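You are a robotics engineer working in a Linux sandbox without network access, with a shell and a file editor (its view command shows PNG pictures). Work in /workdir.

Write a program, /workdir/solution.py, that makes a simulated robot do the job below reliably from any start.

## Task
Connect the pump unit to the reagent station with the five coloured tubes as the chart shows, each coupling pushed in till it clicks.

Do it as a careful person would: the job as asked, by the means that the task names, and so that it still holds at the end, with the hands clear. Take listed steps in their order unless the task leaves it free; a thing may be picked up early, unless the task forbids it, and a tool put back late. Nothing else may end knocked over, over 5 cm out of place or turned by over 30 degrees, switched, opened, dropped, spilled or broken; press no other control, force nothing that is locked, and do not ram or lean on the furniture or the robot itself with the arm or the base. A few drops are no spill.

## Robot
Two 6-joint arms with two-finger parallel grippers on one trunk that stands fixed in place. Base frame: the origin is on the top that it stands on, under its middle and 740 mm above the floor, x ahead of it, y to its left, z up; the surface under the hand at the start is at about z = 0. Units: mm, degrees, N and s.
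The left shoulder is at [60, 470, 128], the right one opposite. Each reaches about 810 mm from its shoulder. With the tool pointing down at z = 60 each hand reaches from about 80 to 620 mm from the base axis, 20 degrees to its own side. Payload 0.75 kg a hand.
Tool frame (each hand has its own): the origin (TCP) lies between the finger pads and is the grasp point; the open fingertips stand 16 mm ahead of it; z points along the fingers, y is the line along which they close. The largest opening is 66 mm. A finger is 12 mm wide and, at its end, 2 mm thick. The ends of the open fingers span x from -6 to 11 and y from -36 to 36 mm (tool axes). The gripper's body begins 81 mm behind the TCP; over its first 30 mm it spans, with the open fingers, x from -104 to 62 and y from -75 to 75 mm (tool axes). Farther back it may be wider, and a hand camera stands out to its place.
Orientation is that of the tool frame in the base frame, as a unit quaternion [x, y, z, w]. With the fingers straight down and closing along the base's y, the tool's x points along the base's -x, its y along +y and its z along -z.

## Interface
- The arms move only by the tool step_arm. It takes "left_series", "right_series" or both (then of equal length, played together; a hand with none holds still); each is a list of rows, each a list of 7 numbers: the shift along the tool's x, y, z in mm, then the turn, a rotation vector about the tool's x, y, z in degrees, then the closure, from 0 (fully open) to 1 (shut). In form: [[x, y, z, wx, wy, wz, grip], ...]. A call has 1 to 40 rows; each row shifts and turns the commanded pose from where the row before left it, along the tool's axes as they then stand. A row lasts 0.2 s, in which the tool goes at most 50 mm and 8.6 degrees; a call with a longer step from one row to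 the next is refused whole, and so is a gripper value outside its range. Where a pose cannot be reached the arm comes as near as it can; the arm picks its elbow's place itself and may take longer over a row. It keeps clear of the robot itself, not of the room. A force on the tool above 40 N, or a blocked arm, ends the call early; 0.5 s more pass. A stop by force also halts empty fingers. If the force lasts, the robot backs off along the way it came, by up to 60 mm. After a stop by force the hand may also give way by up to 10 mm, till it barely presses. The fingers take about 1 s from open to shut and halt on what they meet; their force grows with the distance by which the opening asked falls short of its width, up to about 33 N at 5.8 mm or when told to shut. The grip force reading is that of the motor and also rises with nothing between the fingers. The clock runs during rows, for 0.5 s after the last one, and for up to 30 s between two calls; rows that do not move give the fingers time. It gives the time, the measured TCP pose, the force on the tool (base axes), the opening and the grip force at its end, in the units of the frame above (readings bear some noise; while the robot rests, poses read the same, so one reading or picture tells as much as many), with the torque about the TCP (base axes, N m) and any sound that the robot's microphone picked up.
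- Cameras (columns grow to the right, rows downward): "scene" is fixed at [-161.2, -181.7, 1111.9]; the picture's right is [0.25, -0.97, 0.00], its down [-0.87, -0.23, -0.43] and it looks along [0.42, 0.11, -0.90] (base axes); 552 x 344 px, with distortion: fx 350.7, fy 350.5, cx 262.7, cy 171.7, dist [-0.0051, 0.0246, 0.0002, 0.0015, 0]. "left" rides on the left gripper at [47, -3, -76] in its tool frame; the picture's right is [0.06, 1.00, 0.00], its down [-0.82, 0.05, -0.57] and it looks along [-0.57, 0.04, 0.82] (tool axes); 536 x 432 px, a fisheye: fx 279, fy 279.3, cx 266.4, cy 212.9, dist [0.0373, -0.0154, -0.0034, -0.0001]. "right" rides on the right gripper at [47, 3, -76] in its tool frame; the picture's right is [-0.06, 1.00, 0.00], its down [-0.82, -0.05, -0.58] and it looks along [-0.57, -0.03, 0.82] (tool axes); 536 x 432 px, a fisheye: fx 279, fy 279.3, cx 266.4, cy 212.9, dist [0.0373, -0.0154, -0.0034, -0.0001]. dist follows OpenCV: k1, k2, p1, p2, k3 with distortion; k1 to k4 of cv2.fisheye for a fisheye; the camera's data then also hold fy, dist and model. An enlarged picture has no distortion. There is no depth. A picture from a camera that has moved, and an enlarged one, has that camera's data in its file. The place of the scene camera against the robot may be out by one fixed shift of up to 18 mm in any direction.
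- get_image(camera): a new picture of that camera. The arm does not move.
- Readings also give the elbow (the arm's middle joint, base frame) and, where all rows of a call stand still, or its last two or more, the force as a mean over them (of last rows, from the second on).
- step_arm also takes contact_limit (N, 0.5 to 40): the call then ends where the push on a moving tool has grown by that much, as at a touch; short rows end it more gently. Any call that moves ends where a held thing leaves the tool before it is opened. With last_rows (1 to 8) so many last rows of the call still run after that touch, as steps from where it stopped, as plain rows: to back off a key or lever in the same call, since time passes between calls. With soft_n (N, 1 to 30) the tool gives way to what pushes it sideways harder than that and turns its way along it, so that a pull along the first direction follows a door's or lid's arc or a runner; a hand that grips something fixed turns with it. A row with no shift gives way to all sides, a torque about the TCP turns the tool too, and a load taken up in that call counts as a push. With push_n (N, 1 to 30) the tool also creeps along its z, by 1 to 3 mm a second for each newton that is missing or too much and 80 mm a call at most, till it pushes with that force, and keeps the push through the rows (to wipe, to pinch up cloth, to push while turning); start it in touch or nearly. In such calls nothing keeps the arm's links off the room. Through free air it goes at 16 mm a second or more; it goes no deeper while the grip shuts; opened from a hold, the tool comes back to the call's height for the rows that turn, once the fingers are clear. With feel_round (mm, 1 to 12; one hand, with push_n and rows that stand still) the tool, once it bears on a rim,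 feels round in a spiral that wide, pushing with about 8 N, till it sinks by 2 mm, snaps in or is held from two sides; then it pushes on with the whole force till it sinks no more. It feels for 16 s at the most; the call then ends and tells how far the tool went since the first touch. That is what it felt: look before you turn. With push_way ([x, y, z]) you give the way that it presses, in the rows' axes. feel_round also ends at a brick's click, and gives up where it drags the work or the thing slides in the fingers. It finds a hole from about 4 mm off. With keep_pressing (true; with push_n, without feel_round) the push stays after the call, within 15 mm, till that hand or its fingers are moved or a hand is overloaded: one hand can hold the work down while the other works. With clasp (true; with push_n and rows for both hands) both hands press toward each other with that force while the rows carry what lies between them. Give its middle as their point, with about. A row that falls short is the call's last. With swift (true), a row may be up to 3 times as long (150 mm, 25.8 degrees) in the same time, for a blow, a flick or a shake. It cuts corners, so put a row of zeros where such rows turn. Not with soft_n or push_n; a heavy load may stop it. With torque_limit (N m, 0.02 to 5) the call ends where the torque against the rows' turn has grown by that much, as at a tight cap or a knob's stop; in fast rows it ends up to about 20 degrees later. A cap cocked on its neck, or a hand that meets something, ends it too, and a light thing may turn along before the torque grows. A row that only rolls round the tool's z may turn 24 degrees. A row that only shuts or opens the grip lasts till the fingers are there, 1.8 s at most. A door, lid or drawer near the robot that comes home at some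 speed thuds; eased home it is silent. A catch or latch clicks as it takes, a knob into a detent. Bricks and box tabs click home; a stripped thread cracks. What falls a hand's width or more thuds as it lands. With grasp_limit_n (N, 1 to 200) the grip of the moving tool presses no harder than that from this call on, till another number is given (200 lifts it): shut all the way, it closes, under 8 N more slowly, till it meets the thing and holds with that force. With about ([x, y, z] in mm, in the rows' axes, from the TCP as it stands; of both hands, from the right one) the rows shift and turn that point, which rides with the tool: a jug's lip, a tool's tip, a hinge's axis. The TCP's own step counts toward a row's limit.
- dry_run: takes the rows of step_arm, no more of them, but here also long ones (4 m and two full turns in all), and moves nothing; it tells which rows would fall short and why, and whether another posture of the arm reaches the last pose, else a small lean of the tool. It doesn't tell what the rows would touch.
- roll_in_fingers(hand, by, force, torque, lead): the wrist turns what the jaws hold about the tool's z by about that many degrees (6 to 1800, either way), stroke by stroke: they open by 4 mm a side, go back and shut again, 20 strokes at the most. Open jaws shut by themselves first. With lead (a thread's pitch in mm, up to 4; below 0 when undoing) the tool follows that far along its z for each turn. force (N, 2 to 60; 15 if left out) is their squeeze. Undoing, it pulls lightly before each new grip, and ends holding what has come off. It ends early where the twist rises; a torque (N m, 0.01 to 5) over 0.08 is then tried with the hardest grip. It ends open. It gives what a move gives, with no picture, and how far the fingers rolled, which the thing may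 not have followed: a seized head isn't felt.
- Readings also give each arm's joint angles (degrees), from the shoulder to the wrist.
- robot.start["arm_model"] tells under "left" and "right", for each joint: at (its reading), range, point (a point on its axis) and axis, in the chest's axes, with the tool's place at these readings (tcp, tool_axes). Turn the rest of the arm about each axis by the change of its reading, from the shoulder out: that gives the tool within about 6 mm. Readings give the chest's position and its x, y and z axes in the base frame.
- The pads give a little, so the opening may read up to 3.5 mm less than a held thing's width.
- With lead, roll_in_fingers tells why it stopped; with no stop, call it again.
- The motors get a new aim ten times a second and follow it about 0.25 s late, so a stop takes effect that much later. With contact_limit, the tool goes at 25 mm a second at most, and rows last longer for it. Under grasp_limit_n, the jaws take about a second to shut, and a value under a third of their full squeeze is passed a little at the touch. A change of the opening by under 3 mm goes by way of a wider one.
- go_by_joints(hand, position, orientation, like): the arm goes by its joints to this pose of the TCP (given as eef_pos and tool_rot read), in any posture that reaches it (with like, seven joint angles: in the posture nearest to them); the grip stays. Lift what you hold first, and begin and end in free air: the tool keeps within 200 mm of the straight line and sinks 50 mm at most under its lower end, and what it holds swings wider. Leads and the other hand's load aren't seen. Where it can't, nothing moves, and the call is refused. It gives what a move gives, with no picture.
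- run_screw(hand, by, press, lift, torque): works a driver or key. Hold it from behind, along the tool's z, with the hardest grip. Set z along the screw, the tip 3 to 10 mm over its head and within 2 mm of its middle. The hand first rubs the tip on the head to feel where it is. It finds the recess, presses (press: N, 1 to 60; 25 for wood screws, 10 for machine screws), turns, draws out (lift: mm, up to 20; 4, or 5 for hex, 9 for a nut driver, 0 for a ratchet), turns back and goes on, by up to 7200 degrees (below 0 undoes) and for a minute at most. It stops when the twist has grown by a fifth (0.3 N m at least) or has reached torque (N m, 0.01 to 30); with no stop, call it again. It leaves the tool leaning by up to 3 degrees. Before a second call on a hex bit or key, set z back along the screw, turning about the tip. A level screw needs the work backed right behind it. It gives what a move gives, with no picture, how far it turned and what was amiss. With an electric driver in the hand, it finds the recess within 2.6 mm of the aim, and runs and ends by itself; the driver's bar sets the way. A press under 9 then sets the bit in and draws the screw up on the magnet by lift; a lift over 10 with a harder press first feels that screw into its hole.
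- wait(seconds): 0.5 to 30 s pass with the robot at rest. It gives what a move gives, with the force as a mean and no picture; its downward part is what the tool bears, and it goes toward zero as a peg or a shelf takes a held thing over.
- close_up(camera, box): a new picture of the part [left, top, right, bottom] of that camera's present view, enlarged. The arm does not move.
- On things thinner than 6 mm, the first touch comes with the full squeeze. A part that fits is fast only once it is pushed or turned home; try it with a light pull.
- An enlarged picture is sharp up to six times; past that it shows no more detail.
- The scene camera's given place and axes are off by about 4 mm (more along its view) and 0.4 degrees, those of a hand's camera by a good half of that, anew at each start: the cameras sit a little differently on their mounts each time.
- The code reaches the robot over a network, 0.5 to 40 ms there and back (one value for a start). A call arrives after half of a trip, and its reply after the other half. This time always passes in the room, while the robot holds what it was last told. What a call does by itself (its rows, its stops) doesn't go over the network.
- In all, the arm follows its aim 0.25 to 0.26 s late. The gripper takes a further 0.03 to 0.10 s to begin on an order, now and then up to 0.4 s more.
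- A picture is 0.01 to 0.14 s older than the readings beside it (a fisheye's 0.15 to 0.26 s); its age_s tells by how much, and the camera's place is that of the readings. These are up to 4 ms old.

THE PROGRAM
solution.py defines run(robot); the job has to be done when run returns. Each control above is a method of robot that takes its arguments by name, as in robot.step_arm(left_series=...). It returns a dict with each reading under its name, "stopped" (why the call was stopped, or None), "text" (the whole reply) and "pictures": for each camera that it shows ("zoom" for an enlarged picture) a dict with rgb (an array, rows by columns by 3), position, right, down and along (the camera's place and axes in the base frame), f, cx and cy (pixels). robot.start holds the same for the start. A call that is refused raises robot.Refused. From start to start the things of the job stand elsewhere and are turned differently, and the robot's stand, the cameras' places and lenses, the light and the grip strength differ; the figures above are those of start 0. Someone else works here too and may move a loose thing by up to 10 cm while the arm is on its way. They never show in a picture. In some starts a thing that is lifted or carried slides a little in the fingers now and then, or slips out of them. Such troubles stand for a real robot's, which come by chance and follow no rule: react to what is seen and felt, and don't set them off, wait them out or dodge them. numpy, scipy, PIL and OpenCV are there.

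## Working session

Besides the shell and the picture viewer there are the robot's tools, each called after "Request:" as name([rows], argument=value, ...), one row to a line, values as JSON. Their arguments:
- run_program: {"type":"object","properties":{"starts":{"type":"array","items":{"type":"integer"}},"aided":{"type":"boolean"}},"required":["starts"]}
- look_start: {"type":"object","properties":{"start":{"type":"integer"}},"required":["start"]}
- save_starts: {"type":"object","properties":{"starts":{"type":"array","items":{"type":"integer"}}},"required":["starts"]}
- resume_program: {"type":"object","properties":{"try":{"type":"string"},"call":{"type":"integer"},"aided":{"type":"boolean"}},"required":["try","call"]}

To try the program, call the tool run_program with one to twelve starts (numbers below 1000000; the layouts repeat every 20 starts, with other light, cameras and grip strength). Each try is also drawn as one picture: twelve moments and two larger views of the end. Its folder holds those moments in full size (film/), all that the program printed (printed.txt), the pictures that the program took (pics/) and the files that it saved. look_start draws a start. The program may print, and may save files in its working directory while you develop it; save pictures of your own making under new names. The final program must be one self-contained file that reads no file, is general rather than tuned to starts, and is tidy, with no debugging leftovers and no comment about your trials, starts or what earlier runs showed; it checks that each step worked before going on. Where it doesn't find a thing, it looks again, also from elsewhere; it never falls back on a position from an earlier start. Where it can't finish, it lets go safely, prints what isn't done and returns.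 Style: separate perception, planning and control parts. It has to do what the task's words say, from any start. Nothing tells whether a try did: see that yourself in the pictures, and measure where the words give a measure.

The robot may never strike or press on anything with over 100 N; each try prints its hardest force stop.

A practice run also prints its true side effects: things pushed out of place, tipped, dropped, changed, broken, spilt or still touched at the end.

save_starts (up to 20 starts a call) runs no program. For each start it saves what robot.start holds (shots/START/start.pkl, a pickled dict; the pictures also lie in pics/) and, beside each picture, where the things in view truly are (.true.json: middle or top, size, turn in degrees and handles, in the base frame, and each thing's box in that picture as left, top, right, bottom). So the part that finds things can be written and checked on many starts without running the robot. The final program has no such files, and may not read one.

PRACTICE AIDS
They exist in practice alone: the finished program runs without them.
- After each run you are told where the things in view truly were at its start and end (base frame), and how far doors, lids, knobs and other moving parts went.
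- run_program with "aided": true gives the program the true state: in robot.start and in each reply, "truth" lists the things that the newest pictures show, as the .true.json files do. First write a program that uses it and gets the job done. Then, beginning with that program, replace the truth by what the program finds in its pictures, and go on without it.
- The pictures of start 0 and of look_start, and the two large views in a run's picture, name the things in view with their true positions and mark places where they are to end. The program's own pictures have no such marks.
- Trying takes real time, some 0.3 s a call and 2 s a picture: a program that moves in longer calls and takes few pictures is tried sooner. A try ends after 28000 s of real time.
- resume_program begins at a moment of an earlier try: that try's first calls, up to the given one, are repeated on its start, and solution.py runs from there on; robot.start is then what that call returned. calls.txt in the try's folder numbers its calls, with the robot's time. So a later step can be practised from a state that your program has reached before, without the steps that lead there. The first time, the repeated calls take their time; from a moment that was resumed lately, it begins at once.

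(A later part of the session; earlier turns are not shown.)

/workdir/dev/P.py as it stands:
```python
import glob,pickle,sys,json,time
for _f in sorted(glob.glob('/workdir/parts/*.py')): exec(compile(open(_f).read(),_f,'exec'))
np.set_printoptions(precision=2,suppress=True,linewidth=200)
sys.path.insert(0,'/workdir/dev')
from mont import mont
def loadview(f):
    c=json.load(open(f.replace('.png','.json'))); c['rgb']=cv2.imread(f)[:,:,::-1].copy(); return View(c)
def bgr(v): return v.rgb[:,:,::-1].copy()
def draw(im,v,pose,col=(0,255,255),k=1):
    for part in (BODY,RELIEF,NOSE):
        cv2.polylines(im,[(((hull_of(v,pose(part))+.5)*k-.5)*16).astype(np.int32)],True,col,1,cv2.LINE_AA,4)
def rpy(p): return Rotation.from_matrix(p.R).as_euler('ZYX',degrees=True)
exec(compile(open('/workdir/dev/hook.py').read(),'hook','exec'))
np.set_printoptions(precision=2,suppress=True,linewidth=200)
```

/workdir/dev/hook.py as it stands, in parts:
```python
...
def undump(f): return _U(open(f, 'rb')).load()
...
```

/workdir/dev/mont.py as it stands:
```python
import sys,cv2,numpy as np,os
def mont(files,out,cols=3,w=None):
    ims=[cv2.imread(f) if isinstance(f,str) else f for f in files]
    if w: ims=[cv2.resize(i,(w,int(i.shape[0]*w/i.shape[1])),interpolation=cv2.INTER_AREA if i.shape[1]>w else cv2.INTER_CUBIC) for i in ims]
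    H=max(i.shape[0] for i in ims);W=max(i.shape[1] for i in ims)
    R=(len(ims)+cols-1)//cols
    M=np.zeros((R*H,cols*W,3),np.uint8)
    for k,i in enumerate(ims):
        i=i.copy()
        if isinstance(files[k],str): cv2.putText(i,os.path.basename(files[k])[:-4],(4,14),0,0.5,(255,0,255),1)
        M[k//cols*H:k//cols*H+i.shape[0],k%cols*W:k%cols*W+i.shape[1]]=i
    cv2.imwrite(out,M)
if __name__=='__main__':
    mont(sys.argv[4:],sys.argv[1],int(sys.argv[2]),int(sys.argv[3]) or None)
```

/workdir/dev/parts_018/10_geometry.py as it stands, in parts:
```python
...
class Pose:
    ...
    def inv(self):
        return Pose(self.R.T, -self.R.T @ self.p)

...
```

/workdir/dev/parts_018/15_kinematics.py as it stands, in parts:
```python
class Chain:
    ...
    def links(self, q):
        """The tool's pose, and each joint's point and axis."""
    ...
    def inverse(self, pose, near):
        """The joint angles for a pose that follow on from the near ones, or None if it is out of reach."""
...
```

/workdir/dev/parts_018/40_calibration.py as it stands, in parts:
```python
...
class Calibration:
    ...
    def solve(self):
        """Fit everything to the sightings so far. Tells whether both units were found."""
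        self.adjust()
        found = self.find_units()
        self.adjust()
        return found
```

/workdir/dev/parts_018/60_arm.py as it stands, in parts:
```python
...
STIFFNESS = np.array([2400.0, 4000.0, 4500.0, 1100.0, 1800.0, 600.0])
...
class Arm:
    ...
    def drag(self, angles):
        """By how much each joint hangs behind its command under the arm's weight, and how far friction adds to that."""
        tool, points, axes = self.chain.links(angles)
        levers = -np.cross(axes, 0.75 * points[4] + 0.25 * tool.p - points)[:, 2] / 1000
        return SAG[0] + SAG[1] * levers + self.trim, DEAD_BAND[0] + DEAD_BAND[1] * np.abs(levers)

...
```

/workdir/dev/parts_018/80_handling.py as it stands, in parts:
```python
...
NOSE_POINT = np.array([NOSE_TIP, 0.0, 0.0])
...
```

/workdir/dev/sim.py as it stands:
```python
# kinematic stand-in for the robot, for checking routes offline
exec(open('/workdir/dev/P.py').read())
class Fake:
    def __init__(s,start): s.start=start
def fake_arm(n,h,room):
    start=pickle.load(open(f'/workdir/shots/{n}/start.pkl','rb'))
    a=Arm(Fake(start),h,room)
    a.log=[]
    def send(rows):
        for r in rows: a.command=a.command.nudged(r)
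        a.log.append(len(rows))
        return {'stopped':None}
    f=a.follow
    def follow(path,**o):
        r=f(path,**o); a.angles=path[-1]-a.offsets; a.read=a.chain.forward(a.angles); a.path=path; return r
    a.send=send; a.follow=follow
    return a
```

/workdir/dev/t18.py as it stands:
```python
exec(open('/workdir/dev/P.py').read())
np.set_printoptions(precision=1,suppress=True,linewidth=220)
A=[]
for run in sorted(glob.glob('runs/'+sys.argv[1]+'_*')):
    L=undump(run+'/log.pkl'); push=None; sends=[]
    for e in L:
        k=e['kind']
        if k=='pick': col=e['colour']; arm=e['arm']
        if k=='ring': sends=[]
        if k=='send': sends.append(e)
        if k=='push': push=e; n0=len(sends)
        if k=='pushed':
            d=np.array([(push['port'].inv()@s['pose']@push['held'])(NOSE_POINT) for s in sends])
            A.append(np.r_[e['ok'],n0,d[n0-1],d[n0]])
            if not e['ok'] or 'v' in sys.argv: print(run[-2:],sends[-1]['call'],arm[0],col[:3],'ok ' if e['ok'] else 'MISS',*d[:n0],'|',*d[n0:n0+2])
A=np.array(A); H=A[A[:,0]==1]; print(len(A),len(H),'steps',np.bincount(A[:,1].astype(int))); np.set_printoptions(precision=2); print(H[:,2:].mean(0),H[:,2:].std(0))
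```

```bash
cd /workdir && python3 dev/story.py runs/018_start11 ; python3 dev/story.py runs/018_start11 120-160 v; python3 dev/story.py runs/018_start17 
```

```text
#39 r red [329 -286 -86] -> [328 -283 8 / -87 -1 0] (15, 20, 0, 24, -1) shift w15.5
#54 r red [269 -344 -87] -> [267 -348 8 / -87 -1 0] (38, 0, 0, 34, -1) D w15.1 | *14.2 ok
#84 l red [321 274 75] -> [320 271 8 / 75 0 -4] (15, -30, 1, 24, -1) shift w15.1
#96 l red [253 298 76] -> [255 299 8 / 72 0 -0] (38, 0, 0, 34, -1) D w14.7 | *14.3 ok
#127 r blue [326 -369 -83] -> [323 -364 9 / -84 -1 1] (30, 20, 0, 24, -1) D w15.2 |  ok
#161 r black [221 -237 -82] -> [221 -236 7 / -83 -2 0] (38, 0, 0, 34, -1) D w14.9 |  miss12.3 | *13.3 ok
#207 l blue [241 317 97] -> [239 314 10 / 98 0 11] (38, 0, 0, 34, -1) D w15.1 | *13.4 ok
#237 r green [236 -390 -82] -> [234 -386 8 / -83 -0 0] (38, 0, 0, 34, -1) D w14.8 | *13.7 ok
#267 l black [196 192 74] -> [196 193 7 / 75 -1 -0] (38, 0, 0, 34, -1) D w14.9 | *14.7 ok
#297 l green [152 223 73] -> [153 222 8 / 74 0 -0] (38, 0, 0, 34, -1) D w15.1 | *13.7 ok
#326 l yellow [133 339 83] -> [133 336 8 / 84 1 -0] (38, 0, 0, 34, -1) D w15.3 | *13.3 ok
#357 r yellow [67 -226 -97] -> [69 -224 8 / -97 0 0] (38, -20, 0, 24, -1) D w15.2 |  miss11.9 | *12.9 ok

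#127 r blue [326 -369 -83] -> [323 -364 9 / -84 -1 1] (30, 20, 0, 24, -1) D w15.2 | 
     held [ 2.9 -0.2 18.4] [-179.   -30.   177.4] [ 1.2 -0.1  0.2] [ 4.1 -1.4  1. ] [ 7.9 -2.   2. ] [ 9.4 -1.7  3.2] [11.7 -1.9  4.7] [14.4 -1.7  7.1] [14.3 -0.7  5.6] [14.2 -0.9  5.6] ok

#39 r red [319 -385 -75] -> [318 -380 7 / -75 -1 0] (30, 20, 0, 24, -1) D w14.9 | *13.8 ok
#69 l red [303 237 72] -> [302 236 9 / 72 -1 -0] (38, -20, 0, 24, -1) D w15.0 | *14.8 ok
#101 l black [333 306 89] -> [327 302 4 / 88 -3 -1] (-15, 0, 0, 34, -1) shift w14.8
#115 l black [270 300 68] -> [269 306 7 / 76 -2 -0] (38, 0, 0, 34, -1) D w15.0 | *13.9 ok
#147 r blue [243 -252 -81] -> [242 -247 9 / -81 0 0] (38, 0, 0, 34, -1) D w15.1 |  miss12.3 | *13.1 ok
#201 r black [330 -307 -48] -> [331 -304 5 / -48 -3 2] (30, 10, 0, 34, -1) D w15.1 | *13.6 ok
#232 r green [185 -410 -86] -> [184 -405 8 / -86 -0 -0] (38, 0, 0, 34, -1) D w14.9 |  miss-1.5 |  miss-0.3 |  miss0.8 |  miss1.1 |  miss0.9 |  miss1.0
#339 r green [254 -142 5] -> [251 -138 9 / 10 2 -0] (38, 0, 0, 34, -1) D w14.6 |  miss-1.3 |  miss0.9 |  miss0.0 |  miss1.1 |  miss3.9 |  miss-0.7
#445 r green [251 -143 5] -> [251 -138 10 / 12 2 0] (38, 0, 0, 34, -1) D w15.1 |  miss-1.2 |  miss-3.9 |  !503 stopped in row 2 (right hand): the force on the tool passed its limit at 40 N (t
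#512 r green [328 -170 12] -> [327 -167 9 / 13 -0 -0] (38, -10, 0, 24, -1) D w14.9 | *13.2 ok
#544 l blue [152 326 94] -> [153 325 8 / 94 -0 -1] (30, 0, 0, 34, -1) D w14.8 | *14.1 ok
#578 l green [140 203 70] -> [142 202 9 / 69 -0 -1] (38, 0, 0, 34, -1) D w15.0 | *13.9 ok
#617 r yellow [138 -283 -81] -> [139 -279 10 / -81 0 -0] (38, 0, 0, 34, -1) D w14.8 | *13.2 ok
#646 l yellow [79 191 97] -> [80 190 9 / 96 0 -0] (38, 20, 0, 24, -1) D w14.8 |  miss-0.3 |  miss1.0 | *14.4 ok
```

```bash
cd /workdir && cat > dev/t24.py <<'E'
# pushes that got in: nose track, force
exec(open('/workdir/dev/P.py').read())
np.set_printoptions(precision=1,suppress=True,linewidth=250)
for run in sorted(glob.glob('runs/'+sys.argv[1]+'_*')):
    L=undump(run+'/log.pkl'); push=None; sends=[]
    for e in L:
        k=e['kind']
        if k=='pick': col=e['colour']; arm=e['arm']
        if k=='send': sends.append(e)
        if k=='push': push=e; sends=[]
        if k=='pushed':
            d=np.array([(push['port'].inv()@s['pose']@push['held'])(NOSE_POINT) for s in sends])
            if d[:,0].max()>4.5:
                n=len(sends)-2
                if n-1>=int(sys.argv[2]): print(run[-2:],sends[-1]['call'],arm[0],col[:3],'%.0f %.0f'%tuple(push['port'].p[:2]),'p%.0f'%-rpy(push['held'])[1],'ok ' if e['ok'] else 'MISS',' '.join('%s%s'%(x,'*' if 'snap' in s['text'] else '') for x,s in zip(d[:n],sends)), 'F',sends[n-1]['force'].round())
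E
python3 dev/t24.py 018 0
```

```text
t0 77 r gre 309 -58 p38 ok  [ 1.9 -0.3 -0.1] [ 4.  -0.6  0. ] [ 7.2 -1.1  0.1] [ 8.8 -1.   0.6] [11.9 -1.2  2.1] [13.2 -1.1  2.4]* F [-22.   6.  -6.]
t0 143 r red 310 -112 p40 ok  [1.1 0.6 1.7] [ 4.4 -0.3  1.1] [ 8.8 -0.3  1.2] [13.6 -0.5  1.3]* F [-16.  -5.  -2.]
t0 202 l red 310 100 p38 ok  [ 1.4 -0.1  0.3] [ 3.  -0.9 -0.2] [ 7.7 -0.8 -0.2] [11.5 -1.1  0.2] [13.9 -1.2  0.9]* F [-17.  -3.  -5.]
t0 278 r blu 309 -4 p38 ok  [ 1.2 -0.2 -0.3] [ 3.  -0.3 -0.1] [ 7.5 -0.7  0.3] [12.  -0.8  0.9]* F [-12.  -0.  -7.]
t0 324 l blu 312 207 p39 ok  [ 2.1 -0.3  0.4] [ 3.8 -0.3  0.5] [ 7.5 -0.5  0.6] [11.7 -0.6  1. ]* F [-12.  -0.  -8.]
t0 357 l bla 310 154 p30 ok  [ 2.6 -0.4 -0.1] [ 5.2 -0.5 -0.2] [ 9.3 -0.5 -0.3] [14.2 -1.2  0.2]* F [-13.  -1.  -8.]
t0 391 l gre 313 315 p47 ok  [ 0.9 -0.1 -0.1] [5.9 0.1 0.3] [8.7 0.1 0. ] [12.7 -0.3  0.8]* F [-16.   2.  -3.]
t0 422 r bla 308 -220 p39 ok  [1.5 0.5 0. ] [ 4.1 -0.4 -0.1] [ 7.9 -0.7 -0.1] [11.1 -0.4  0.3] [13.1 -0.7  0.8]* F [-15.  -0.  -9.]
t0 455 r yel 308 -166 p37 ok  [ 1.6 -0.   0.7] [ 2.9 -0.1  0.7] [ 7.3 -0.4  1. ] [ 9.6 -0.5  1.1] [12.7 -0.6  1.7]* F [-17.   1.  -6.]
t0 485 l yel 312 262 p37 ok  [ 0.9 -0.6 -0.7] [ 4.6 -0.6 -0.3] [ 8.1 -0.8 -0.2] [11.6 -0.9 -0. ] [13.3 -1.1  0.3]* F [-22.   1.  -4.]
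11 75 r red 356 -158 p38 ok  [ 1.9 -0.3 -0.4] [ 5.2 -0.8  0.3] [ 9.2 -1.3  0.6] [12.6 -1.6  1. ] [14.2 -1.5  1.9]* F [-16.  -1.  -6.]
11 118 l red 355 54 p38 ok  [3.  0.4 0. ] [ 4.5  0.4 -0.5] [9.5 0.6 0.2] [14.3  0.6  0.1]* F [-12.   1.  -6.]
11 152 r blu 356 -50 p30 ok  [ 1.2 -0.1  0.2] [ 4.1 -1.4  1. ] [ 7.9 -2.   2. ] [ 9.4 -1.7  3.2] [11.7 -1.9  4.7] [14.4 -1.7  7.1] F [-24.  -1.  -4.]
11 185 r bla 355 -266 p38 MISS [ 2.4 -0.9  0.2] [ 4.4 -1.1  0.6] [ 7.6 -1.6  1.1] [ 9.7 -1.7  2. ] [11.4 -1.6  2.3] [12.8 -1.5  3.8] F [-22.  -1.  -6.]
11 198 r bla 355 -267 p41 ok  [ 2.6 -0.2 -0.2] [ 5.5 -0.  -0. ] [ 9.  -0.3  0.1] [13.3  0.   1.3]* F [-15.  -2.  -3.]
11 228 l blu 354 162 p38 ok  [2.2 0.  0.4] [4.9 0.  0.2] [8.7 0.3 0.7] [10.6  0.3  1.4] [13.4 -0.1  2.8]* F [-18.   2.  -5.]
11 258 r gre 356 -105 p38 ok  [ 2.3 -0.3  0.1] [ 5.9 -0.5  0.4] [ 8.  -1.1  0.7] [ 9.3 -1.3  1.2] [11.9 -1.2  2.5] [13.7 -1.1  4. ]* F [-20.   3.  -6.]
11 288 l bla 355 107 p38 ok  [ 2.9  0.  -0.2] [5.5 0.4 0.1] [9.3 0.7 0.1] [11.8  0.8  0.6] [14.7  0.8  1.6]* F [-18.   2.  -6.]
11 317 l gre 354 270 p38 ok  [ 1.7 -0.3 -0.6] [ 5.8  0.1 -0.3] [ 9.5  0.1 -0.2] [13.7 -0.   0.7]* F [-12.   1.  -6.]
11 348 l yel 354 216 p37 ok  [ 2.6  0.4 -0.3] [4.9 0.4 0.2] [8.5 0.8 1. ] [11.2  0.6  1.4] [13.3  0.3  2.2]* F [-18.   3.  -6.]
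11 378 r yel 355 -213 p37 MISS [ 1.5 -0.2  0.8] [ 3.5 -0.6  1. ] [ 6.9 -1.5  2.5] [ 8.3 -1.6  3. ] [ 9.4 -1.2  3.6] [11.3 -1.2  4.8] F [-23.  -2.  -6.]
11 390 r yel 355 -213 p41 ok  [ 2.7 -0.  -0. ] [ 5.5 -0.4 -0. ] [ 8.5 -0.6  0.2] [12.9 -0.2  1.6]* F [-15.  -4.  -4.]
17 60 r red 355 -208 p30 ok  [ 0.7  0.8 -0.3] [ 3.8 -0.8 -0.4] [ 8.3 -1.  -0.1] [13.8 -1.2  0.1]* F [-12.  -1.  -5.]
17 92 l red 353 5 p38 ok  [ 2.3  0.9 -0.5] [ 4.9  0.3 -0.3] [9.  0.8 0. ] [11.   1.  -0.2] [13.1  1.   0.8] [14.8  1.1  1.7]* F [-19.  -0.  -9.]
17 138 l bla 353 59 p39 ok  [1.4 0.3 0.3] [2.2 0.4 0.1] [7.4 1.1 0.6] [10.1  1.5  0.6] [12.7  1.5  1.1] [13.9  1.6  1.7]* F [-19.  -2. -10.]
17 174 r blu 354 -100 p38 MISS [ 1.7 -0.5 -0.4] [ 3.3 -0.8 -0.1] [ 7.3 -1.2  0.7] [ 9.2 -1.1  1.5] [10.2 -1.2  2. ] [11.8 -1.2  3. ] F [-20.   0.  -7.]
17 192 r blu 354 -100 p44 ok  [ 1.2  1.1 -0.1] [ 4.1  0.1 -0.2] [ 8.1 -0.1  0.1] [9.5 0.1 0.6] [13.1  0.3  1.6]* F [-18.  -2.  -8.]
17 223 r bla 355 -316 p31 ok  [ 2.5 -0.2 -0.9] [ 7.7 -0.4 -0.4] [12.4 -0.4 -0.2] [13.6 -0.3  0. ]* F [-12.  -3.  -6.]
17 535 r gre 355 -154 p38 ok  [ 2.1 -0.   0.8] [4.1 0.  1.4] [ 7.8 -0.   2.1] [ 9.6 -0.1  2.4] [11.7 -0.4  3.2] [13.2 -0.2  4.5]* F [-20.  -1.  -8.]
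17 569 l blu 352 113 p30 ok  [ 2.1 -0.3 -0.1] [6.5 0.3 0. ] [9.1 0.5 0.2] [14.1  0.7  0.7]* F [-18.   5.  -7.]
17 608 l gre 352 221 p38 ok  [ 0.9 -0.3  0.6] [1.8 0.3 0.1] [6.5 0.6 0.5] [10.   0.7  1.3] [12.3  0.7  1.5] [13.9  0.5  2.4]* F [-24.   5.  -6.]
17 637 r yel 355 -262 p38 ok  [ 3.2 -0.2  0. ] [ 6.7 -0.3  0.1] [ 8.9 -0.7  0.1] [13.2 -1.   1.4]* F [-13.  -2.  -8.]
17 698 l yel 351 167 p37 ok  [ 0.9 -1.2 -0.3] [4.8 0.5 0.8] [9.2 0.5 0.7] [14.4  0.8  1.5]* F [-16.   5.  -7.]
18 78 l bla 413 55 p38 ok  [ 2.5  0.8 -0.7] [ 4.4  0.4 -0.3] [ 8.9  0.4 -0.4] [12.6  0.3 -0.1] [14.3 -0.2 -0.1]* F [-20.  -2.  -3.]
18 110 r red 414 -212 p38 ok  [ 2.   0.3 -0.4] [4.2 0.3 0.3] [8.4 0.2 0.4] [13.2  0.3  0.4]* F [-12.  -1.  -6.]
18 141 l blu 413 109 p38 ok  [ 1.5 -0.3 -0. ] [4.1 0.2 0.7] [7.7 0.5 1. ] [9.1 0.5 1.1] [13.1  0.2  1.1]* F [-19.   3.  -6.]
18 186 l red 413 1 p37 ok  [ 2.2 -0.1  0.4] [4.8 0.1 0.9] [9.4 0.  0.7] [14.3 -0.1  1. ]* F [-12.   2.  -8.]
18 230 r bla 413 -320 p38 ok  [ 2.5 -0.2 -0.2] [ 4.9  0.  -0.3] [ 9.4  0.1 -0.3] [13.3 -0.2 -0.3]* F [-13.  -1.  -6.]
18 262 l gre 412 217 p39 ok  [ 1.8 -0.1 -0.2] [4.5 0.4 0.5] [7.8 0.3 0.4] [12.7  0.   0.7]* F [-14.   3.  -5.]
18 292 r yel 413 -266 p37 ok  [ 1.3  0.1 -0.4] [ 4.2 -0.   0.1] [ 7.8 -0.   0.1] [12.3 -0.1  0.2]* F [-15.  -2.  -7.]
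18 320 l yel 412 163 p38 ok  [2.2 0.2 0. ] [5.  0.2 0.3] [9.  0.1 0.2] [14.1  0.   0.1]* F [-18.   4.  -5.]
18 351 r gre 414 -158 p38 ok  [ 2.1 -0.4  0.4] [ 4.1 -0.4  0.3] [ 7.4 -0.4  0.5] [ 9.7 -0.5  0.5] [13.4 -0.2  0.3]* F [-20.  -1.  -6.]
18 385 r blu 414 -104 p38 ok  [ 2.8 -0.7 -0.1] [ 4.4 -0.5  0. ] [ 7.8 -0.2 -0. ] [12.3 -0.4  0. ]* F [-14.  -5.  -7.]
19 72 l blu 365 111 p38 ok  [ 1.6 -0.4 -0.4] [ 4.  -0.3 -0.6] [ 8.1 -0.3 -0.5] [11.7 -0.8 -0.5] [13.9 -1.2 -0.3]* F [-18.   1.  -8.]
19 114 l red 364 2 p38 ok  [ 2.7  0.2 -0.1] [ 3.2 -0.  -0.3] [ 8.6 -0.5 -0.6] [12.8 -0.9 -0.9] [15.2 -1.3 -0.6]* F [-19.   1.  -6.]
19 144 r blu 364 -101 p29 ok  [ 2.4 -0.5  0. ] [ 4.5 -0.8  0.2] [ 7.9 -0.8  0.1] [12.5 -1.1  0.6]* F [-14.  -3.  -6.]
19 174 r red 363 -209 p38 ok  [2.1 0.2 0.2] [ 6.5 -0.1  0.5] [ 9.6 -0.   0.2] [13.6 -0.1  0.4]* F [-12.  -2.  -6.]
19 203 r bla 362 -317 p31 ok  [ 2.6 -0.7 -0.3] [ 5.5 -0.6 -0.2] [ 8.5 -1.  -0.2] [12.6 -0.9  0. ]* F [-14.  -2.  -7.]
19 233 l bla 365 57 p38 ok  [ 2.  -0.9  0.1] [ 3.7 -0.3 -0.4] [ 8.6 -0.5 -0.7] [14.6 -1.3 -0.8]* F [-11.   1.  -7.]
19 264 r gre 364 -155 p38 ok  [ 2.  -0.3 -0.3] [ 4.8 -0.5  0.4] [ 7.9 -0.3  0.6] [11.8 -0.4  0.5] [14.1 -0.3  0.6]* F [-18.  -1.  -7.]
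19 293 l gre 366 219 p39 ok  [ 1.5 -0.4 -0.1] [ 4.3 -0.5 -0.3] [ 8.1 -1.  -0.3] [13.7 -1.2 -0.2]* F [-13.   1.  -5.]
19 321 r yel 362 -262 p38 ok  [ 0.8 -0.4 -0.3] [ 4.5 -0.8  0.4] [ 7.6 -0.9  0.3] [11.5 -0.9  0.6]* F [-14.  -1.  -6.]
19 643 l yel 366 165 p38 ok  [ 2.  -0.4 -0.5] [ 4.4 -0.9 -0.6] [ 7.8 -1.  -0.4] [ 9.6 -1.4 -0.5] [13.4 -1.6 -0.1]* F [-20.   2.  -7.]
t5 71 r red 410 -206 p39 ok  [ 1.9 -0.5 -0.7] [ 4.3 -0.1 -0.6] [ 7.7 -0.3 -0.6] [11.6 -0.2 -0.3] [13.6 -0.3 -0.4]* F [-23.  -3.  -6.]
t5 130 l red 406 6 p38 ok  [ 2.5  0.3 -0.7] [ 5.5  1.  -0.4] [10.2  1.1 -0.6] [14.8  1.5 -0.4]* F [-12.   3.  -7.]
t5 161 r bla 411 -315 p31 ok  [ 1.9 -0.1  0.2] [ 3.7 -0.  -0.4] [ 7.4  0.1 -0.3] [10.2  0.3 -0.6] [14.3  0.5 -0.4]* F [-20.  -2. -10.]
t5 204 l bla 405 60 p38 ok  [ 2.7  0.1 -0.8] [ 7.6  0.3 -0.2] [10.2  0.6 -0.1] [14.8  0.6 -0.5]* F [-17.   5.  -5.]
t5 236 r blu 408 -98 p36 ok  [ 2.2 -0.7 -0.1] [ 4.1 -0.5 -0.2] [ 6.8 -0.5 -0.1] [11.  -0.6 -0.2] [13.1 -0.2  0. ]* F [-20.  -3.  -7.]
t5 266 l blu 405 115 p38 ok  [ 2.1  0.  -0.2] [ 5.4  0.5 -0.1] [ 8.   0.6 -0. ] [13.1  0.4  0. ]* F [-15.   2.  -5.]
t5 296 r gre 410 -153 p38 ok  [1.9 0.5 0.5] [3.8 0.3 0.9] [7.  0.4 0.6] [10.8  0.7  0.9] [13.4  0.6  0.5]* F [-18.  -2.  -8.]
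t5 326 l yel 403 168 p38 ok  [2.5 0.1 0.1] [5.6 0.6 0.5] [8.6 0.8 0.6] [13.8  1.   0.6]* F [-14.   2.  -6.]
t5 357 r yel 411 -260 p38 ok  [2.1 0.1 0. ] [ 4.9 -0.   0.1] [ 7.4 -0.3  0.1] [11.   0.2  0.1] [12.7  0.1  0.1]* F [-21.  -2.  -8.]
t5 387 l gre 403 223 p38 ok  [ 1.5 -0.6 -0.8] [ 5.6  0.2 -0.2] [8.7 0.6 0.3] [12.6  0.7  0.1]* F [-13.   1.  -6.]
t7 92 r bla 358 -321 p39 ok  [ 2.4 -0.1 -0.4] [ 5.6 -0.3 -0.2] [ 9.  -0.2 -0.1] [13.4 -0.2 -0.2]* F [-13.  -2.  -7.]
t7 137 r red 358 -213 p40 ok  [ 1.8 -0.  -0.5] [ 4.9 -0.1  0. ] [ 8.4 -0.5  0.1] [12.1 -0.4  0. ] [14.  -0.4  0.3]* F [-19.  -2.  -5.]
t7 181 l red 357 3 p38 ok  [ 2.4 -0.5 -0.1] [ 5.4 -0.5 -0. ] [ 9.4 -0.2 -0.2] [14.  -0.3 -0.1]* F [-12.   2.  -6.]
t7 213 r blu 358 -104 p38 ok  [ 1.2 -0.2 -0.4] [ 3.6 -0.6  0. ] [ 7.6 -1.   0.2] [ 9.6 -0.8  0.2] [13.6 -0.8  0.4]* F [-20.  -3.  -6.]
t7 246 l bla 357 56 p39 ok  [ 1.5 -1.2 -0.4] [ 5.2 -0.   0.2] [ 9.2 -0.1  0.1] [13.8  0.2  0.5]* F [-12.   1.  -7.]
t7 275 l blu 357 111 p24 ok  [ 1.4 -0.2 -0. ] [ 3.1 -0.6  0.5] [ 7.5 -0.6  0.9] [12.8 -0.8  0.9]* F [-13.   2.  -8.]
t7 333 r gre 360 -159 p35 ok  [1.6 0.2 0.8] [3.9 0.  1. ] [ 6.7 -0.1  0.9] [11.6 -0.1  1. ]* F [-17.  -4.  -5.]
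t7 362 l gre 358 219 p38 ok  [ 2.4 -0.3  0.2] [ 6.4 -0.2  0.5] [ 9.2 -0.1  0.5] [12.1 -0.4  0.7] [14.  -0.5  0.9]* F [-20.   2.  -5.]
t7 390 l yel 357 164 p38 ok  [ 2.6  0.1 -0.2] [5.7 0.4 0. ] [ 8.5 -0.1  0. ] [12.5  0.1  0.4]* F [-12.   1.  -6.]
t7 418 r yel 358 -267 p36 ok  [ 0.3  0.5 -0.5] [3.6 0.6 0.3] [7.4 0.4 0.3] [12.1  0.5  0.5]* F [-14.  -3.  -8.]
t9 77 r red 307 -213 p38 ok  [2.1 0.3 0.1] [6.1 0.1 0.4] [8.8 0.3 0.4] [13.4  0.4  0.5]* F [-12.  -0.  -8.]
t9 123 r gre 307 -159 p34 ok  [2.  0.2 0.1] [ 4.4 -0.   0.5] [8.1 0.1 0.4] [13.5  0.1  0.7]* F [-12.  -1.  -6.]
t9 155 l gre 306 219 p37 ok  [ 2.9 -0.2  0.2] [ 7.2 -0.1  0.3] [ 9.3 -0.   0.1] [14.1  0.2  0.1]* F [-14.   2.  -5.]
t9 207 l red 306 3 p39 ok  [ 2.7 -0.3  0.5] [5.4 0.1 0.6] [9.3 0.3 0.9] [11.1  0.4  0.7] [15.   0.4  0.8]* F [-17.   1.  -6.]
t9 236 l blu 306 111 p37 ok  [1.1 0.1 0.9] [2.6 0.6 0.6] [7.  0.6 0.6] [13.7  0.9  0.7]* F [-11.  -0.  -7.]
t9 288 l yel 306 165 p37 ok  [ 0.4 -0.7 -0.3] [3.7 0.6 0. ] [7.8 0.9 0.3] [12.4  1.2  0.4]* F [-12.   1.  -8.]
t9 319 r bla 307 -321 p39 ok  [2.1 0.2 0.2] [5.2 0.3 0.4] [8.7 0.6 0.7] [11.9  0.8  0.8]* F [-12.  -1.  -7.]
t9 493 r yel 307 -267 p37 ok  [2.1 0.5 0.5] [5.7 0.7 0.8] [7.8 0.5 0.8] [12.1  0.6  1. ]* F [-15.   0.  -4.]
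t9 675 l bla 305 57 p39 ok  [ 2.4 -0.4  1.4] [ 5.1 -0.1  0.9] [ 8.9 -0.2  0.9] [14.5 -0.2  1.3]* F [-12.   0.  -8.]
t9 724 r blu 307 -104 p39 ok  [-0.   1.   0.2] [3.3 0.2 0.2] [7.1 0.  0.5] [12.6 -0.1  0.6]* F [-13.   1.  -6.]
```

```bash
cd /workdir && cat dev/P.py | head -40; cat > dev/t25.py <<'E'
exec(open('/workdir/dev/P.py').read())
np.set_printoptions(precision=2,suppress=True,linewidth=250)
for run in sorted(glob.glob('runs/'+sys.argv[1]+'_*')):
    L=undump(run+'/log.pkl'); push=None; sends=[]
    ck=sorted(glob.glob(run+'/ck_*.pkl'))[0]; job=undump(ck); arms={a.name:a for a in job.arms}
    R=[]
    for e in L:
        k=e['kind']
        if k=='pick': col=e['colour']; arm=arms[e['arm']]
        if k=='send': sends.append(e)
        if k=='push': push=e; sends=[]
        if k=='pushed' and len(sends)>4:
            for s in sends[1:-2]:
                qc=arm.chain.inverse(s['command'],s['angles']); arm.trim=s['sag']; sag,band=arm.drag(s['angles'])
                tool,pts,axes=arm.chain.links(s['angles'])
                J=np.c_[np.cross(axes,tool.p-pts),axes].T
                w=np.linalg.solve(J.T,STIFFNESS*(qc-s['angles']-sag))
                dq=np.linalg.solve(J,[1,0,0,0,0,0]); fr=np.linalg.solve(J.T,STIFFNESS*band*np.sign(dq)*(np.abs(dq)>0.0002))
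                R.append(np.r_[arm.side,w[:3],s['force'],fr[:3],fr[4]/1000])
    R=np.array(R)
    for side in (1,-1):
        r=R[R[:,0]==side]; print(run[-2:],side,'model',r[:,1:4].mean(0),'read',r[:,4:7].mean(0),'slope',np.polyfit(r[:,1],r[:,4],1),'fric',r[:,7:].mean(0), arms['left' if side>0 else 'right'].offsets)
E
python3 dev/t25.py 018; grep -h finger_force runs/018_start*/calls.txt | head -3; head -c 1500 runs/018_start11/calls.txt
```

```text
import glob,pickle,sys,json,time
for _f in sorted(glob.glob('/workdir/parts/*.py')): exec(compile(open(_f).read(),_f,'exec'))
np.set_printoptions(precision=2,suppress=True,linewidth=200)
sys.path.insert(0,'/workdir/dev')
from mont import mont
def loadview(f):
    c=json.load(open(f.replace('.png','.json'))); c['rgb']=cv2.imread(f)[:,:,::-1].copy(); return View(c)
def bgr(v): return v.rgb[:,:,::-1].copy()
def draw(im,v,pose,col=(0,255,255),k=1):
    for part in (BODY,RELIEF,NOSE):
        cv2.polylines(im,[(((hull_of(v,pose(part))+.5)*k-.5)*16).astype(np.int32)],True,col,1,cv2.LINE_AA,4)
def rpy(p): return Rotation.from_matrix(p.R).as_euler('ZYX',degrees=True)
exec(compile(open('/workdir/dev/hook.py').read(),'hook','exec'))
np.set_printoptions(precision=2,suppress=True,linewidth=200)
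t0 1 model [22.48 -6.15 -0.7 ] read [-10.66   0.78  -4.41] slope [-0.55  1.61] fric [  7.4  -10.59  -2.09   0.86] [-0.11 -0.76  0.43  2.87 -1.05  0.59]
t0 -1 model [23.67  7.29  0.2 ] read [-10.71  -0.47  -4.99] slope [-0.51  1.42] fric [ 6.01 14.11 -2.1   0.71] [-0.7  -0.58  0.26  0.93  1.8   1.79]
11 1 model [23.3  -6.81 -0.19] read [-11.26   1.98  -4.28] slope [-0.57  1.98] fric [  8.18 -11.89  -1.72   1.27] [-0.28 -0.54  0.3   0.5   1.76  3.2 ]
11 -1 model [29.18  8.58  0.03] read [-13.31  -2.03  -3.7 ] slope [-0.55  2.62] fric [ 8.42 11.48 -1.64  1.26] [-0.64 -0.74  0.39  1.76  1.49 -1.16]
17 1 model [25.07 -7.08  0.05] read [-12.74   2.64  -5.87] slope [-0.54  0.89] fric [  8.2  -14.56  -1.31   1.47] [ 0.19 -0.52  0.48 -0.83  2.62 -3.  ]
17 -1 model [26.47  7.21  1.81] read [-11.8   -2.21  -5.05] slope [-0.52  1.9 ] fric [ 8.45 11.08 -1.56  1.34] [-0.01 -0.3   0.35  0.84  1.26 -0.63]
18 1 model [ 25.12 -12.46   2.64] read [-11.31   2.64  -4.27] slope [-0.49  0.94] fric [ 10.2  -14.77  -1.49   1.72] [-0.63 -0.64  0.24  1.76 -0.51  1.41]
18 -1 model [23.69  7.24  1.74] read [-10.96  -2.92  -4.4 ] slope [-0.52  1.3 ] fric [10.58  9.44 -1.23  1.95] [-0.22 -0.37  0.06 -0.38 -0.19 -0.78]
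19 1 model [22.61 -6.51  1.75] read [-10.78   1.08  -5.31] slope [-0.59  2.64] fric [  8.43 -14.29  -1.75   1.25] [ 0.28 -0.6   0.64  0.77 -2.77 -2.62]
19 -1 model [22.56  5.8  -0.11] read [-10.36  -2.28  -4.57] slope [-0.46  0.1 ] fric [ 8.92 10.23 -1.44  1.43] [-2.29 -0.61  0.13  4.97  0.44 -1.16]
t5 1 model [21.3  -8.93  1.55] read [-10.63   3.67  -3.91] slope [-0.45 -1.07] fric [  9.97 -14.66  -1.38   1.72] [-0.57 -0.92  1.18  0.45  1.7  -3.07]
t5 -1 model [26.9   7.65  1.77] read [-12.66  -1.92  -5.87] slope [-0.68  5.53] fric [10.92  9.04 -1.27  2.02] [ 1.36 -0.06  0.24 -2.37 -0.94 -0.07]
t7 1 model [21.75 -8.37  0.94] read [-9.89  1.85 -5.07] slope [-0.47  0.4 ] fric [  8.46 -13.85  -1.61   1.38] [ 0.2  -0.56  0.04  0.36  0.58 -0.22]
t7 -1 model [23.31  5.09  1.79] read [-11.44  -2.76  -4.11] slope [-0.61  2.74] fric [ 9.02  9.88 -1.34  1.58] [ 0.7  -0.35  0.34 -2.52  0.48  0.81]
t9 1 model [19.69 -7.02  0.84] read [-9.49  1.48 -5.11] slope [-0.55  1.39] fric [  6.23 -14.53  -1.89   0.84] [ 0.45 -0.61  0.57 -1.43  0.57  2.03]
t9 -1 model [21.85  6.74  0.66] read [-9.51 -0.78 -4.01] slope [-0.44  0.18] fric [ 7.66 10.15 -1.77  1.09] [ 1.31 -1.01  0.2  -3.18  1.04 -1.43]
1 0.8 s go_by_joints
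2 3.1 s step_arm
3 3.8 s go_by_joints
4 6.3 s step_arm
5 6.3 s close_up
6 6.4 s close_up
7 6.4 s close_up
8 6.4 s close_up
9 6.4 s close_up
10 6.4 s close_up
11 28.3 s step_arm
12 28.3 s get_image
13 29.9 s step_arm
14 29.9 s get_image
15 32.2 s step_arm
16 32.2 s get_image
17 33.7 s step_arm
18 33.8 s get_image
19 38.7 s step_arm
20 54.8 s step_arm
21 54.8 s get_image
22 56.3 s step_arm
23 56.3 s get_image
24 58.6 s step_arm
25 58.6 s get_image
26 60.1 s step_arm
27 60.1 s get_image
28 65.1 s step_arm
29 79.8 s step_arm
30 79.8 s close_up
31 85.6 s step_arm
32 88.3 s step_arm
33 88.3 s close_up
34 94.2 s step_arm
35 98.0 s step_arm
36 98.0 s close_up
37 100.1 s step_arm
38 100.1 s close_up
39 103.1 s step_arm
40 106.8 s step_arm
41 106.8 s close_up
42 108.2 s step_arm
43 108.2 s close_up
44 109.2 s step_arm
45 110.9 s step_arm
46 111.8 s step_arm
47 112.7 s step_arm
48 114.0 s step_arm
49 115.3 s step_arm
50 117.0 s step_arm
51 118.1 s step_arm
52 119.6 s step_arm
53 122.1 s step_arm
54 123.4 s step_arm
55 125.2 s step_arm
56 125.2 s close_up
57 126.6 s step_arm
58 126.6 s close_up
59 128.2 s step_arm
60 129.5 s step_arm
61 130.8 s step_arm
62 134.1 s step_arm
63 135.5 s step_arm
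64 135.5 s close_up
65 136.7 s step_arm
66 137.8 s step_arm
67 138.7 s step_arm
68 139.6 s step_arm
69 140.7 s step_arm
70 141.6 s step_arm
71 142.5 s step_arm
72 143.4 s step_arm
73 144.3 s step_arm
74 145.2 s step_arm
75 146.2 s step_arm
76 147.5 s step_arm
77 148.8 s step_arm
```

```bash
cd /workdir && cat > dev/t26.py <<'E'
exec(open('/workdir/dev/P.py').read())
np.set_printoptions(precision=2,suppress=True,linewidth=250)
AA=[];BB=[]
for run in sorted(glob.glob('runs/'+sys.argv[1]+'_*')):
    L=undump(run+'/log.pkl'); push=None; sends=[]
    ck=sorted(glob.glob(run+'/ck_*.pkl'))[0]; job=undump(ck); arms={a.name:a for a in job.arms}
    A=[];B=[]
    for e in L:
        k=e['kind']
        if k=='pick': col=e['colour']; arm=arms[e['arm']]
        if k=='send': sends.append(e)
        if k=='push': push=e; sends=sends[-3:]
        if k=='pushed':
            a=[];b=[]
            for s in sends:
                qc=arm.chain.inverse(s['command'],s['angles'])
                tool,pts,axes=arm.chain.links(s['angles'])
                J=np.c_[np.cross(axes,tool.p-pts),axes].T
                a.append(-(np.linalg.inv(J.T)*(qc-s['angles']))[:3]); b.append(s['force'])
            a=np.array(a);b=np.array(b); A+=list((a-a.mean(0)).reshape(-1,6)); B+=list((b-b.mean(0)).ravel())
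    K,res,*_=np.linalg.lstsq(np.array(A),np.array(B),rcond=None); print(run[-2:],K.round(),np.sqrt(res/len(B)))
    AA+=A;BB+=B
K,res,*_=np.linalg.lstsq(np.array(AA),np.array(BB),rcond=None); print(K.round(),np.sqrt(res/len(BB)))
E
python3 dev/t26.py 018
```

```text
t0 [1341. 1296. 1537. -112.  208. -329.] [1.75]
11 [1294. 1656. 2099.   65.  613. -244.] [1.42]
17 [1290.   67. 1673. -240. -394.   86.] [2.01]
18 [1293. 1392. 1545. -301. -758. -110.] [1.57]
19 [1309. 1580. 1956. -181.  266. -250.] [1.34]
t5 [1291. 1098. 1802. -266. -266. -190.] [1.56]
t7 [1242. 1421. 1774. -245. -630.  -98.] [1.55]
t9 [1338. 1713. 1788. -182.  332. -184.] [1.33]
[1292. 1029. 1770. -195. -295.   -8.] [1.72]
```

```bash
cd /workdir && python3 dev/t18.py 018 | grep -E "^17" ; python3 dev/story.py runs/018_start17 230-540 v; python3 - <<'E'
exec(open('/workdir/dev/P.py').read())
L=undump('runs/018_start17/log.pkl')
for e in L:
    if e['kind']=='view': c=e['call']
    if e['kind']=='ring' and 130<c<640: print(c,e['pose'].p, e['args'][0].p)
E
```

```text
17 174 r blu MISS [-15.9  -1.6  -2.8] [-7.8 -0.3 -1.1] [-3.7  1.   0.2] [-3.5  0.8  1.2] [-2.8 -0.1  1. ] [-2.8 -0.3  0.6] [-2.4 -0.4  0.5] | [ 1.7 -0.5 -0.4] [ 3.3 -0.8 -0.1]
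17 258 r gre MISS [-19.    8.2  -2.3] [-14.4   8.6  -3.8] [-13.1   6.8  -7.8] [-10.4   5.8  -7.1] [-9.3  5.  -5.9] [-9.3  5.  -5.9] [-9.3  4.7 -6.5] | [-6.2  7.1 -8.4] [-1.5 12.6 -7.7]
17 272 r gre MISS [-25.    6.2  -6.4] [-15.1   7.   -4.7] [-11.5   6.9  -5. ] [-9.4  7.2 -4.1] [-9.2  7.  -5.1] [-6.8  7.8 -3.7] [-7.1  7.  -4.7] | [-6.2  7.6 -5.7] [-0.3 12.9 -4.2]
17 287 r gre MISS [-24.6   6.7  -6.4] [-14.    6.   -5.9] [-13.2   6.2  -7.5] [-9.8  6.8 -6.8] [-8.8  7.9 -6.4] [-8.4  8.4 -3.8] [-6.3  8.6 -3. ] | [-2.2  9.  -4.2] [ 1.4 14.8 -5.6]
17 302 r gre MISS [-24.5   5.4 -10.2] [-14.6   7.4  -5.7] [-10.7   7.1  -5.5] [-9.9  7.3 -5.4] [-9.4  7.2 -5.6] [-7.7  7.4 -4.5] [-7.7  7.5 -4.5] | [-5.7  7.8 -6.9] [ 0.6 12.5 -6.4]
17 317 r gre MISS [-25.    3.3 -10. ] [-15.2   4.4  -6.6] [-12.3   5.4  -8.2] [-9.4  5.1 -6.9] [-9.4  5.1 -6.9] [-9.4  4.9 -6.9] [-9.4  4.9 -6.8] | [-3.7  7.  -6.9] [ 1.3 12.  -8.1]
17 332 r gre MISS [-25.2   5.9  -9.2] [-15.8   8.8  -3.9] [-11.8   6.4  -4.9] [-11.7   7.5  -4.7] [-10.7   6.5  -5.6] [-8.1  5.3 -5.6] [-8.1  5.4 -5.7] | [-5.4  6.8 -5.8] [ 1.1 12.5 -4.5]
17 365 r gre MISS [-19.7   8.5  -4. ] [-15.3   9.1  -3.2] [-13.    5.6  -7.9] [-9.3  5.3 -5.4] [-9.3  5.3 -5.3] [-8.2  4.7 -6.4] [-9.5  3.6 -6.8] | [-5.4  7.4 -7.7] [-1.3 13.9 -7.7]
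17 380 r gre MISS [-25.    5.7  -7.7] [-13.3   7.2  -4.3] [-8.2  5.2 -4.3] [-8.2  5.2 -4.6] [-8.6  4.7 -5.1] [-8.5  6.4 -4.8] [-8.5  6.6 -4.8] | [-3.8  7.8 -5.5] [ 0.5 13.5 -6.3]
17 394 r gre MISS [-22.2   5.4  -4.8] [-14.3   5.8  -6.3] [-10.6   5.8  -5.7] [-10.7   6.1  -6.3] [-8.4  5.4 -5.6] [-8.4  5.  -6.6] [-8.5  5.1 -6.6] | [-6.7  5.9 -8.4] [ 0.  11.8 -7.6]
17 409 r gre MISS [-24.2   6.5  -7.2] [-15.8   8.   -6.5] [-11.4   7.8  -6.4] [-9.   7.  -6.3] [-9.2  7.7 -6.1] [-6.2  6.5 -5. ] [-6.3  6.8 -5. ] | [-4.5  8.2 -6.1] [ 0.8 14.3 -6.2]
17 424 r gre MISS [-21.2   4.2  -8.4] [-16.7   5.6  -8.2] [-12.8   5.3  -6.8] [-10.2   4.6  -7.2] [-10.2   4.4  -7.7] [-10.1   4.6  -7.6] [-7.7  5.2 -7.7] | [-4.7  8.5 -6.6] [ 1.  13.4 -6.1]
17 438 r gre MISS [-17.9   9.2  -0.7] [-14.    8.7  -2.4] [-11.3   7.8  -4.3] [-9.1  8.5 -3.4] [-8.1  7.  -3.2] [-8.   8.4 -4.2] [-7.6  8.1 -4.3] | [-2.8  7.1 -5.9] [ -0.7  10.6 -13.6]
17 471 r gre MISS [-18.9   8.1  -2.3] [-14.4   8.9  -3.7] [-12.    9.1  -4.8] [-9.4  6.9 -4.3] [-9.4  6.9 -4.3] [-9.5  6.9 -4.3] [-7.6  6.9 -2.9] | [-4.1  8.1 -6.3] [-1.2 14.6 -7.2]
17 485 r gre MISS [-24.    6.   -8.3] [-13.5   7.5  -4. ] [-10.7   7.2  -4.8] [-9.8  5.9 -5. ] [-9.7  6.  -4.9] [-9.7  6.2 -4.8] [-9.2  5.7 -6.4] | [-9.1  7.1 -7.4] [-3.9 11.2 -6.2]
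17 670 l yel MISS [-14.4  -2.3   1.6] [-7.6 -2.5  0.2] [-3.2 -1.   0.5] [-3.  -1.2  0.4] [-2.9  0.3 -0.8] [-2.8 -0.1 -0.6] | [-0.3 -4.7  2.4] [-0.3 -5.2  2.4]
17 680 l yel MISS [-14.1  -3.3   1.7] [-5.8 -2.9  2.1] [-4.2 -0.3  0.6] | [ 1.  -3.9  2.9] [ 1.  -4.6  3.4]

#232 r green [185 -410 -86] -> [184 -405 8 / -86 -0 -0] (38, 0, 0, 34, -1) D w14.9 | 
     held [ 1.1  0.  22.9] [-179.3  -35.7  179.7] [-6.2  7.1 -8.4] [-1.5 12.6 -7.7] miss-1.5 | 
     held [ 1.   0.1 22.9] [-179.6  -35.6  179.7] [-6.2  7.6 -5.7] [-0.3 12.9 -4.2] miss-0.3 | 
     held [ 1.1  0.2 22.9] [-179.8  -35.6  179.8] [-2.2  9.  -4.2] [ 1.4 14.8 -5.6] [ 0.8 21.8 -8. ] miss0.8 | 
     held [ 1.3  0.1 22.9] [-179.8  -35.7  179.7] [-5.7  7.8 -6.9] [ 0.6 12.5 -6.4] [ 1.1 20.1 -9.4] miss1.1 | 
     held [ 1.4 -0.  22.9] [-179.8  -35.7  179.5] [-3.7  7.  -6.9] [ 1.3 12.  -8.1] [  0.9  19.2 -11.6] miss0.9 | 
     held [ 1.4  0.  22.8] [-179.9  -35.7  179.7] [-5.4  6.8 -5.8] [ 1.1 12.5 -4.5] [ 1.  21.2 -8.4] miss1.0
#339 r green [254 -142 5] -> [251 -138 9 / 10 2 -0] (38, 0, 0, 34, -1) D w14.6 | 
     held [-1.7  0.1 24.9] [-179.7  -31.3 -180. ] [-5.4  7.4 -7.7] [-1.3 13.9 -7.7] miss-1.3 | 
     held [-1.7 -0.  25.1] [-179.7  -31.1  179.8] [-3.8  7.8 -5.5] [ 0.5 13.5 -6.3] [ 0.9 21.5 -8.1] miss0.9 | 
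     held [-1.   0.2 25.1] [-179.2  -33.8  179.1] [-6.7  5.9 -8.4] [ 0.  11.8 -7.6] miss0.0 | 
     held [-0.9  0.2 25.2] [-179.3  -33.8  179.1] [-4.5  8.2 -6.1] [ 0.8 14.3 -6.2] [ 1.1 23.8 -8.9] miss1.1 | 
     held [-0.1 -0.3 25.2] [-178.7  -36.3  178.5] [-4.7  8.5 -6.6] [ 1.  13.4 -6.1] [ 3.9 23.5 -5.9] miss3.9 | 
     held [ 2.7 -0.2 25.8] [-179.2  -47.4  178.4] [-2.8  7.1 -5.9] [ -0.7  10.6 -13.6] miss-0.7
#445 r green [251 -143 5] -> [251 -138 10 / 12 2 0] (38, 0, 0, 34, -1) D w15.1 | 
     held [-0.8  0.1 26.2] [-179.3  -30.5  178.9] [-4.1  8.1 -6.3] [-1.2 14.6 -7.2] miss-1.2 | 
     held [-0.8 -0.2 26.3] [-179.2  -30.4  178.6] [-9.1  7.1 -7.4] [-3.9 11.2 -6.2] miss-3.9 | 
     held [-0.4 -0.2 26.4] [-179.3  -30.6  178.5] [-4.7  5.7 -6.5] [ 2.4  9.6 -4.8] [14.9 14.6 -1.4] [25.  16.   1.8] [22.4 17.4  2.3] [21.8 20.1  5.4] !503 stopped in row 2 (right hand): the force on the tool passed its limit at 40 N (t [19.7 24.3  5.5] [14.6 18.  63.7] [ -26.  -315.4  214.7]
#512 r green [328 -170 12] [12.2  0.8 -2.3] -> [327 -167 9 / 13 -0 -0] (38, -10, 0, 24, -1) D [ 14.2   0.5 -37.4] [ 13.2  -2.1 -36.9] [ 13.2  -3.8 -52.8] [ 13.   -4.2 -54.7] [ 13.   -4.5 -54.8] [11.3  5.2 -0.8] w14.9 [-14.8   0.4  16.5] [-15.3   1.5  -8.1] [-1.  -1.5 -4.3] [ 6.2  0.1 -3.4] [ 9.9 -1.1 -4.1] | 
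     held [ 2.2  0.1 14.7] [ 179.2  -38.2 -177.3] [ 2.1 -0.   0.8] [4.1 0.  1.4] [ 7.8 -0.   2.1] [ 9.6 -0.1  2.4] [11.7 -0.4  3.2] [13.2 -0.2  4.5]*13.2 [13.4  0.5  4.7] [13.5  0.4  4.7] ok
159 [353.97 -99.58  62.59] [ 354.92 -100.42   62.06]
179 [354.06 -99.98  63.03] [ 354.92 -100.42   62.06]
213 [ 354.89 -316.19   60.87] [ 354.64 -316.42   62.06]
249 [ 354.18 -153.89   62.08] [ 354.85 -154.42   62.06]
263 [ 354.52 -153.88   62.22] [ 354.85 -154.42   62.06]
277 [ 354.4  -153.65   62.1 ] [ 354.85 -154.42   62.06]
292 [ 354.38 -154.22   62.04] [ 354.85 -154.42   62.06]
307 [ 354.23 -154.3    62.17] [ 354.85 -154.42   62.06]
322 [ 354.42 -154.24   62.33] [ 354.85 -154.42   62.06]
356 [ 354.44 -154.08   62.14] [ 354.85 -154.42   62.06]
370 [ 354.33 -154.25   61.83] [ 354.85 -154.42   62.06]
385 [ 354.37 -153.6    62.17] [ 354.85 -154.42   62.06]
399 [ 354.38 -153.8    62.03] [ 354.85 -154.42   62.06]
414 [ 354.47 -154.46   62.2 ] [ 354.85 -154.42   62.06]
429 [ 354.54 -154.15   62.1 ] [ 354.85 -154.42   62.06]
462 [ 354.48 -153.86   62.32] [ 354.85 -154.42   62.06]
476 [ 354.17 -154.58   62.08] [ 354.85 -154.42   62.06]
490 [ 354.13 -154.44   61.79] [ 354.85 -154.42   62.06]
524 [ 354.58 -154.1    61.59] [ 354.85 -154.42   62.06]
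556 [352.21 113.33  62.38] [353.44 113.2   62.39]
595 [351.95 221.09  61.85] [352.64 221.2   62.39]
627 [ 355.06 -262.15   61.7 ] [ 354.71 -262.42   62.06]
```

```bash
cd /workdir && cat dev/t23.py; python3 dev/t23.py runs/018_start17 168 256
```

```text
exec(open('/workdir/dev/sim.py').read())
np.set_printoptions(precision=2,suppress=True,linewidth=220,formatter={'float':lambda x:'%5.2f'%x})
run,lo,hi=sys.argv[1],int(sys.argv[2]),int(sys.argv[3])
L=undump('runs/'+run+'/log.pkl'); n=int(run.split('start')[1])%20
ch={h:fake_arm(n,h,None).chain for h in ('left','right')}
prev=None
for e in L:
    if e['kind']=='send' and lo<=e['call']<=hi:
        c=ch[e['arm']].inverse(e['command'],e['angles'])
        if prev is not None: print(e['call'],'%2d'%e['rows'],'dcmd',c-prev[0],'dq',e['angles']-prev[1],'cmd-q',c-e['angles'],'sag',e['sag'])
        prev=(c,e['angles'])
print(prev[1])Traceback (most recent call last):
  File "/workdir/dev/t23.py", line 4, in <module>
    L=undump('runs/'+run+'/log.pkl'); n=int(run.split('start')[1])%20
  File "hook", line 23, in undump
FileNotFoundError: [Errno 2] No such file or directory: 'runs/runs/018_start17/log.pkl'
```

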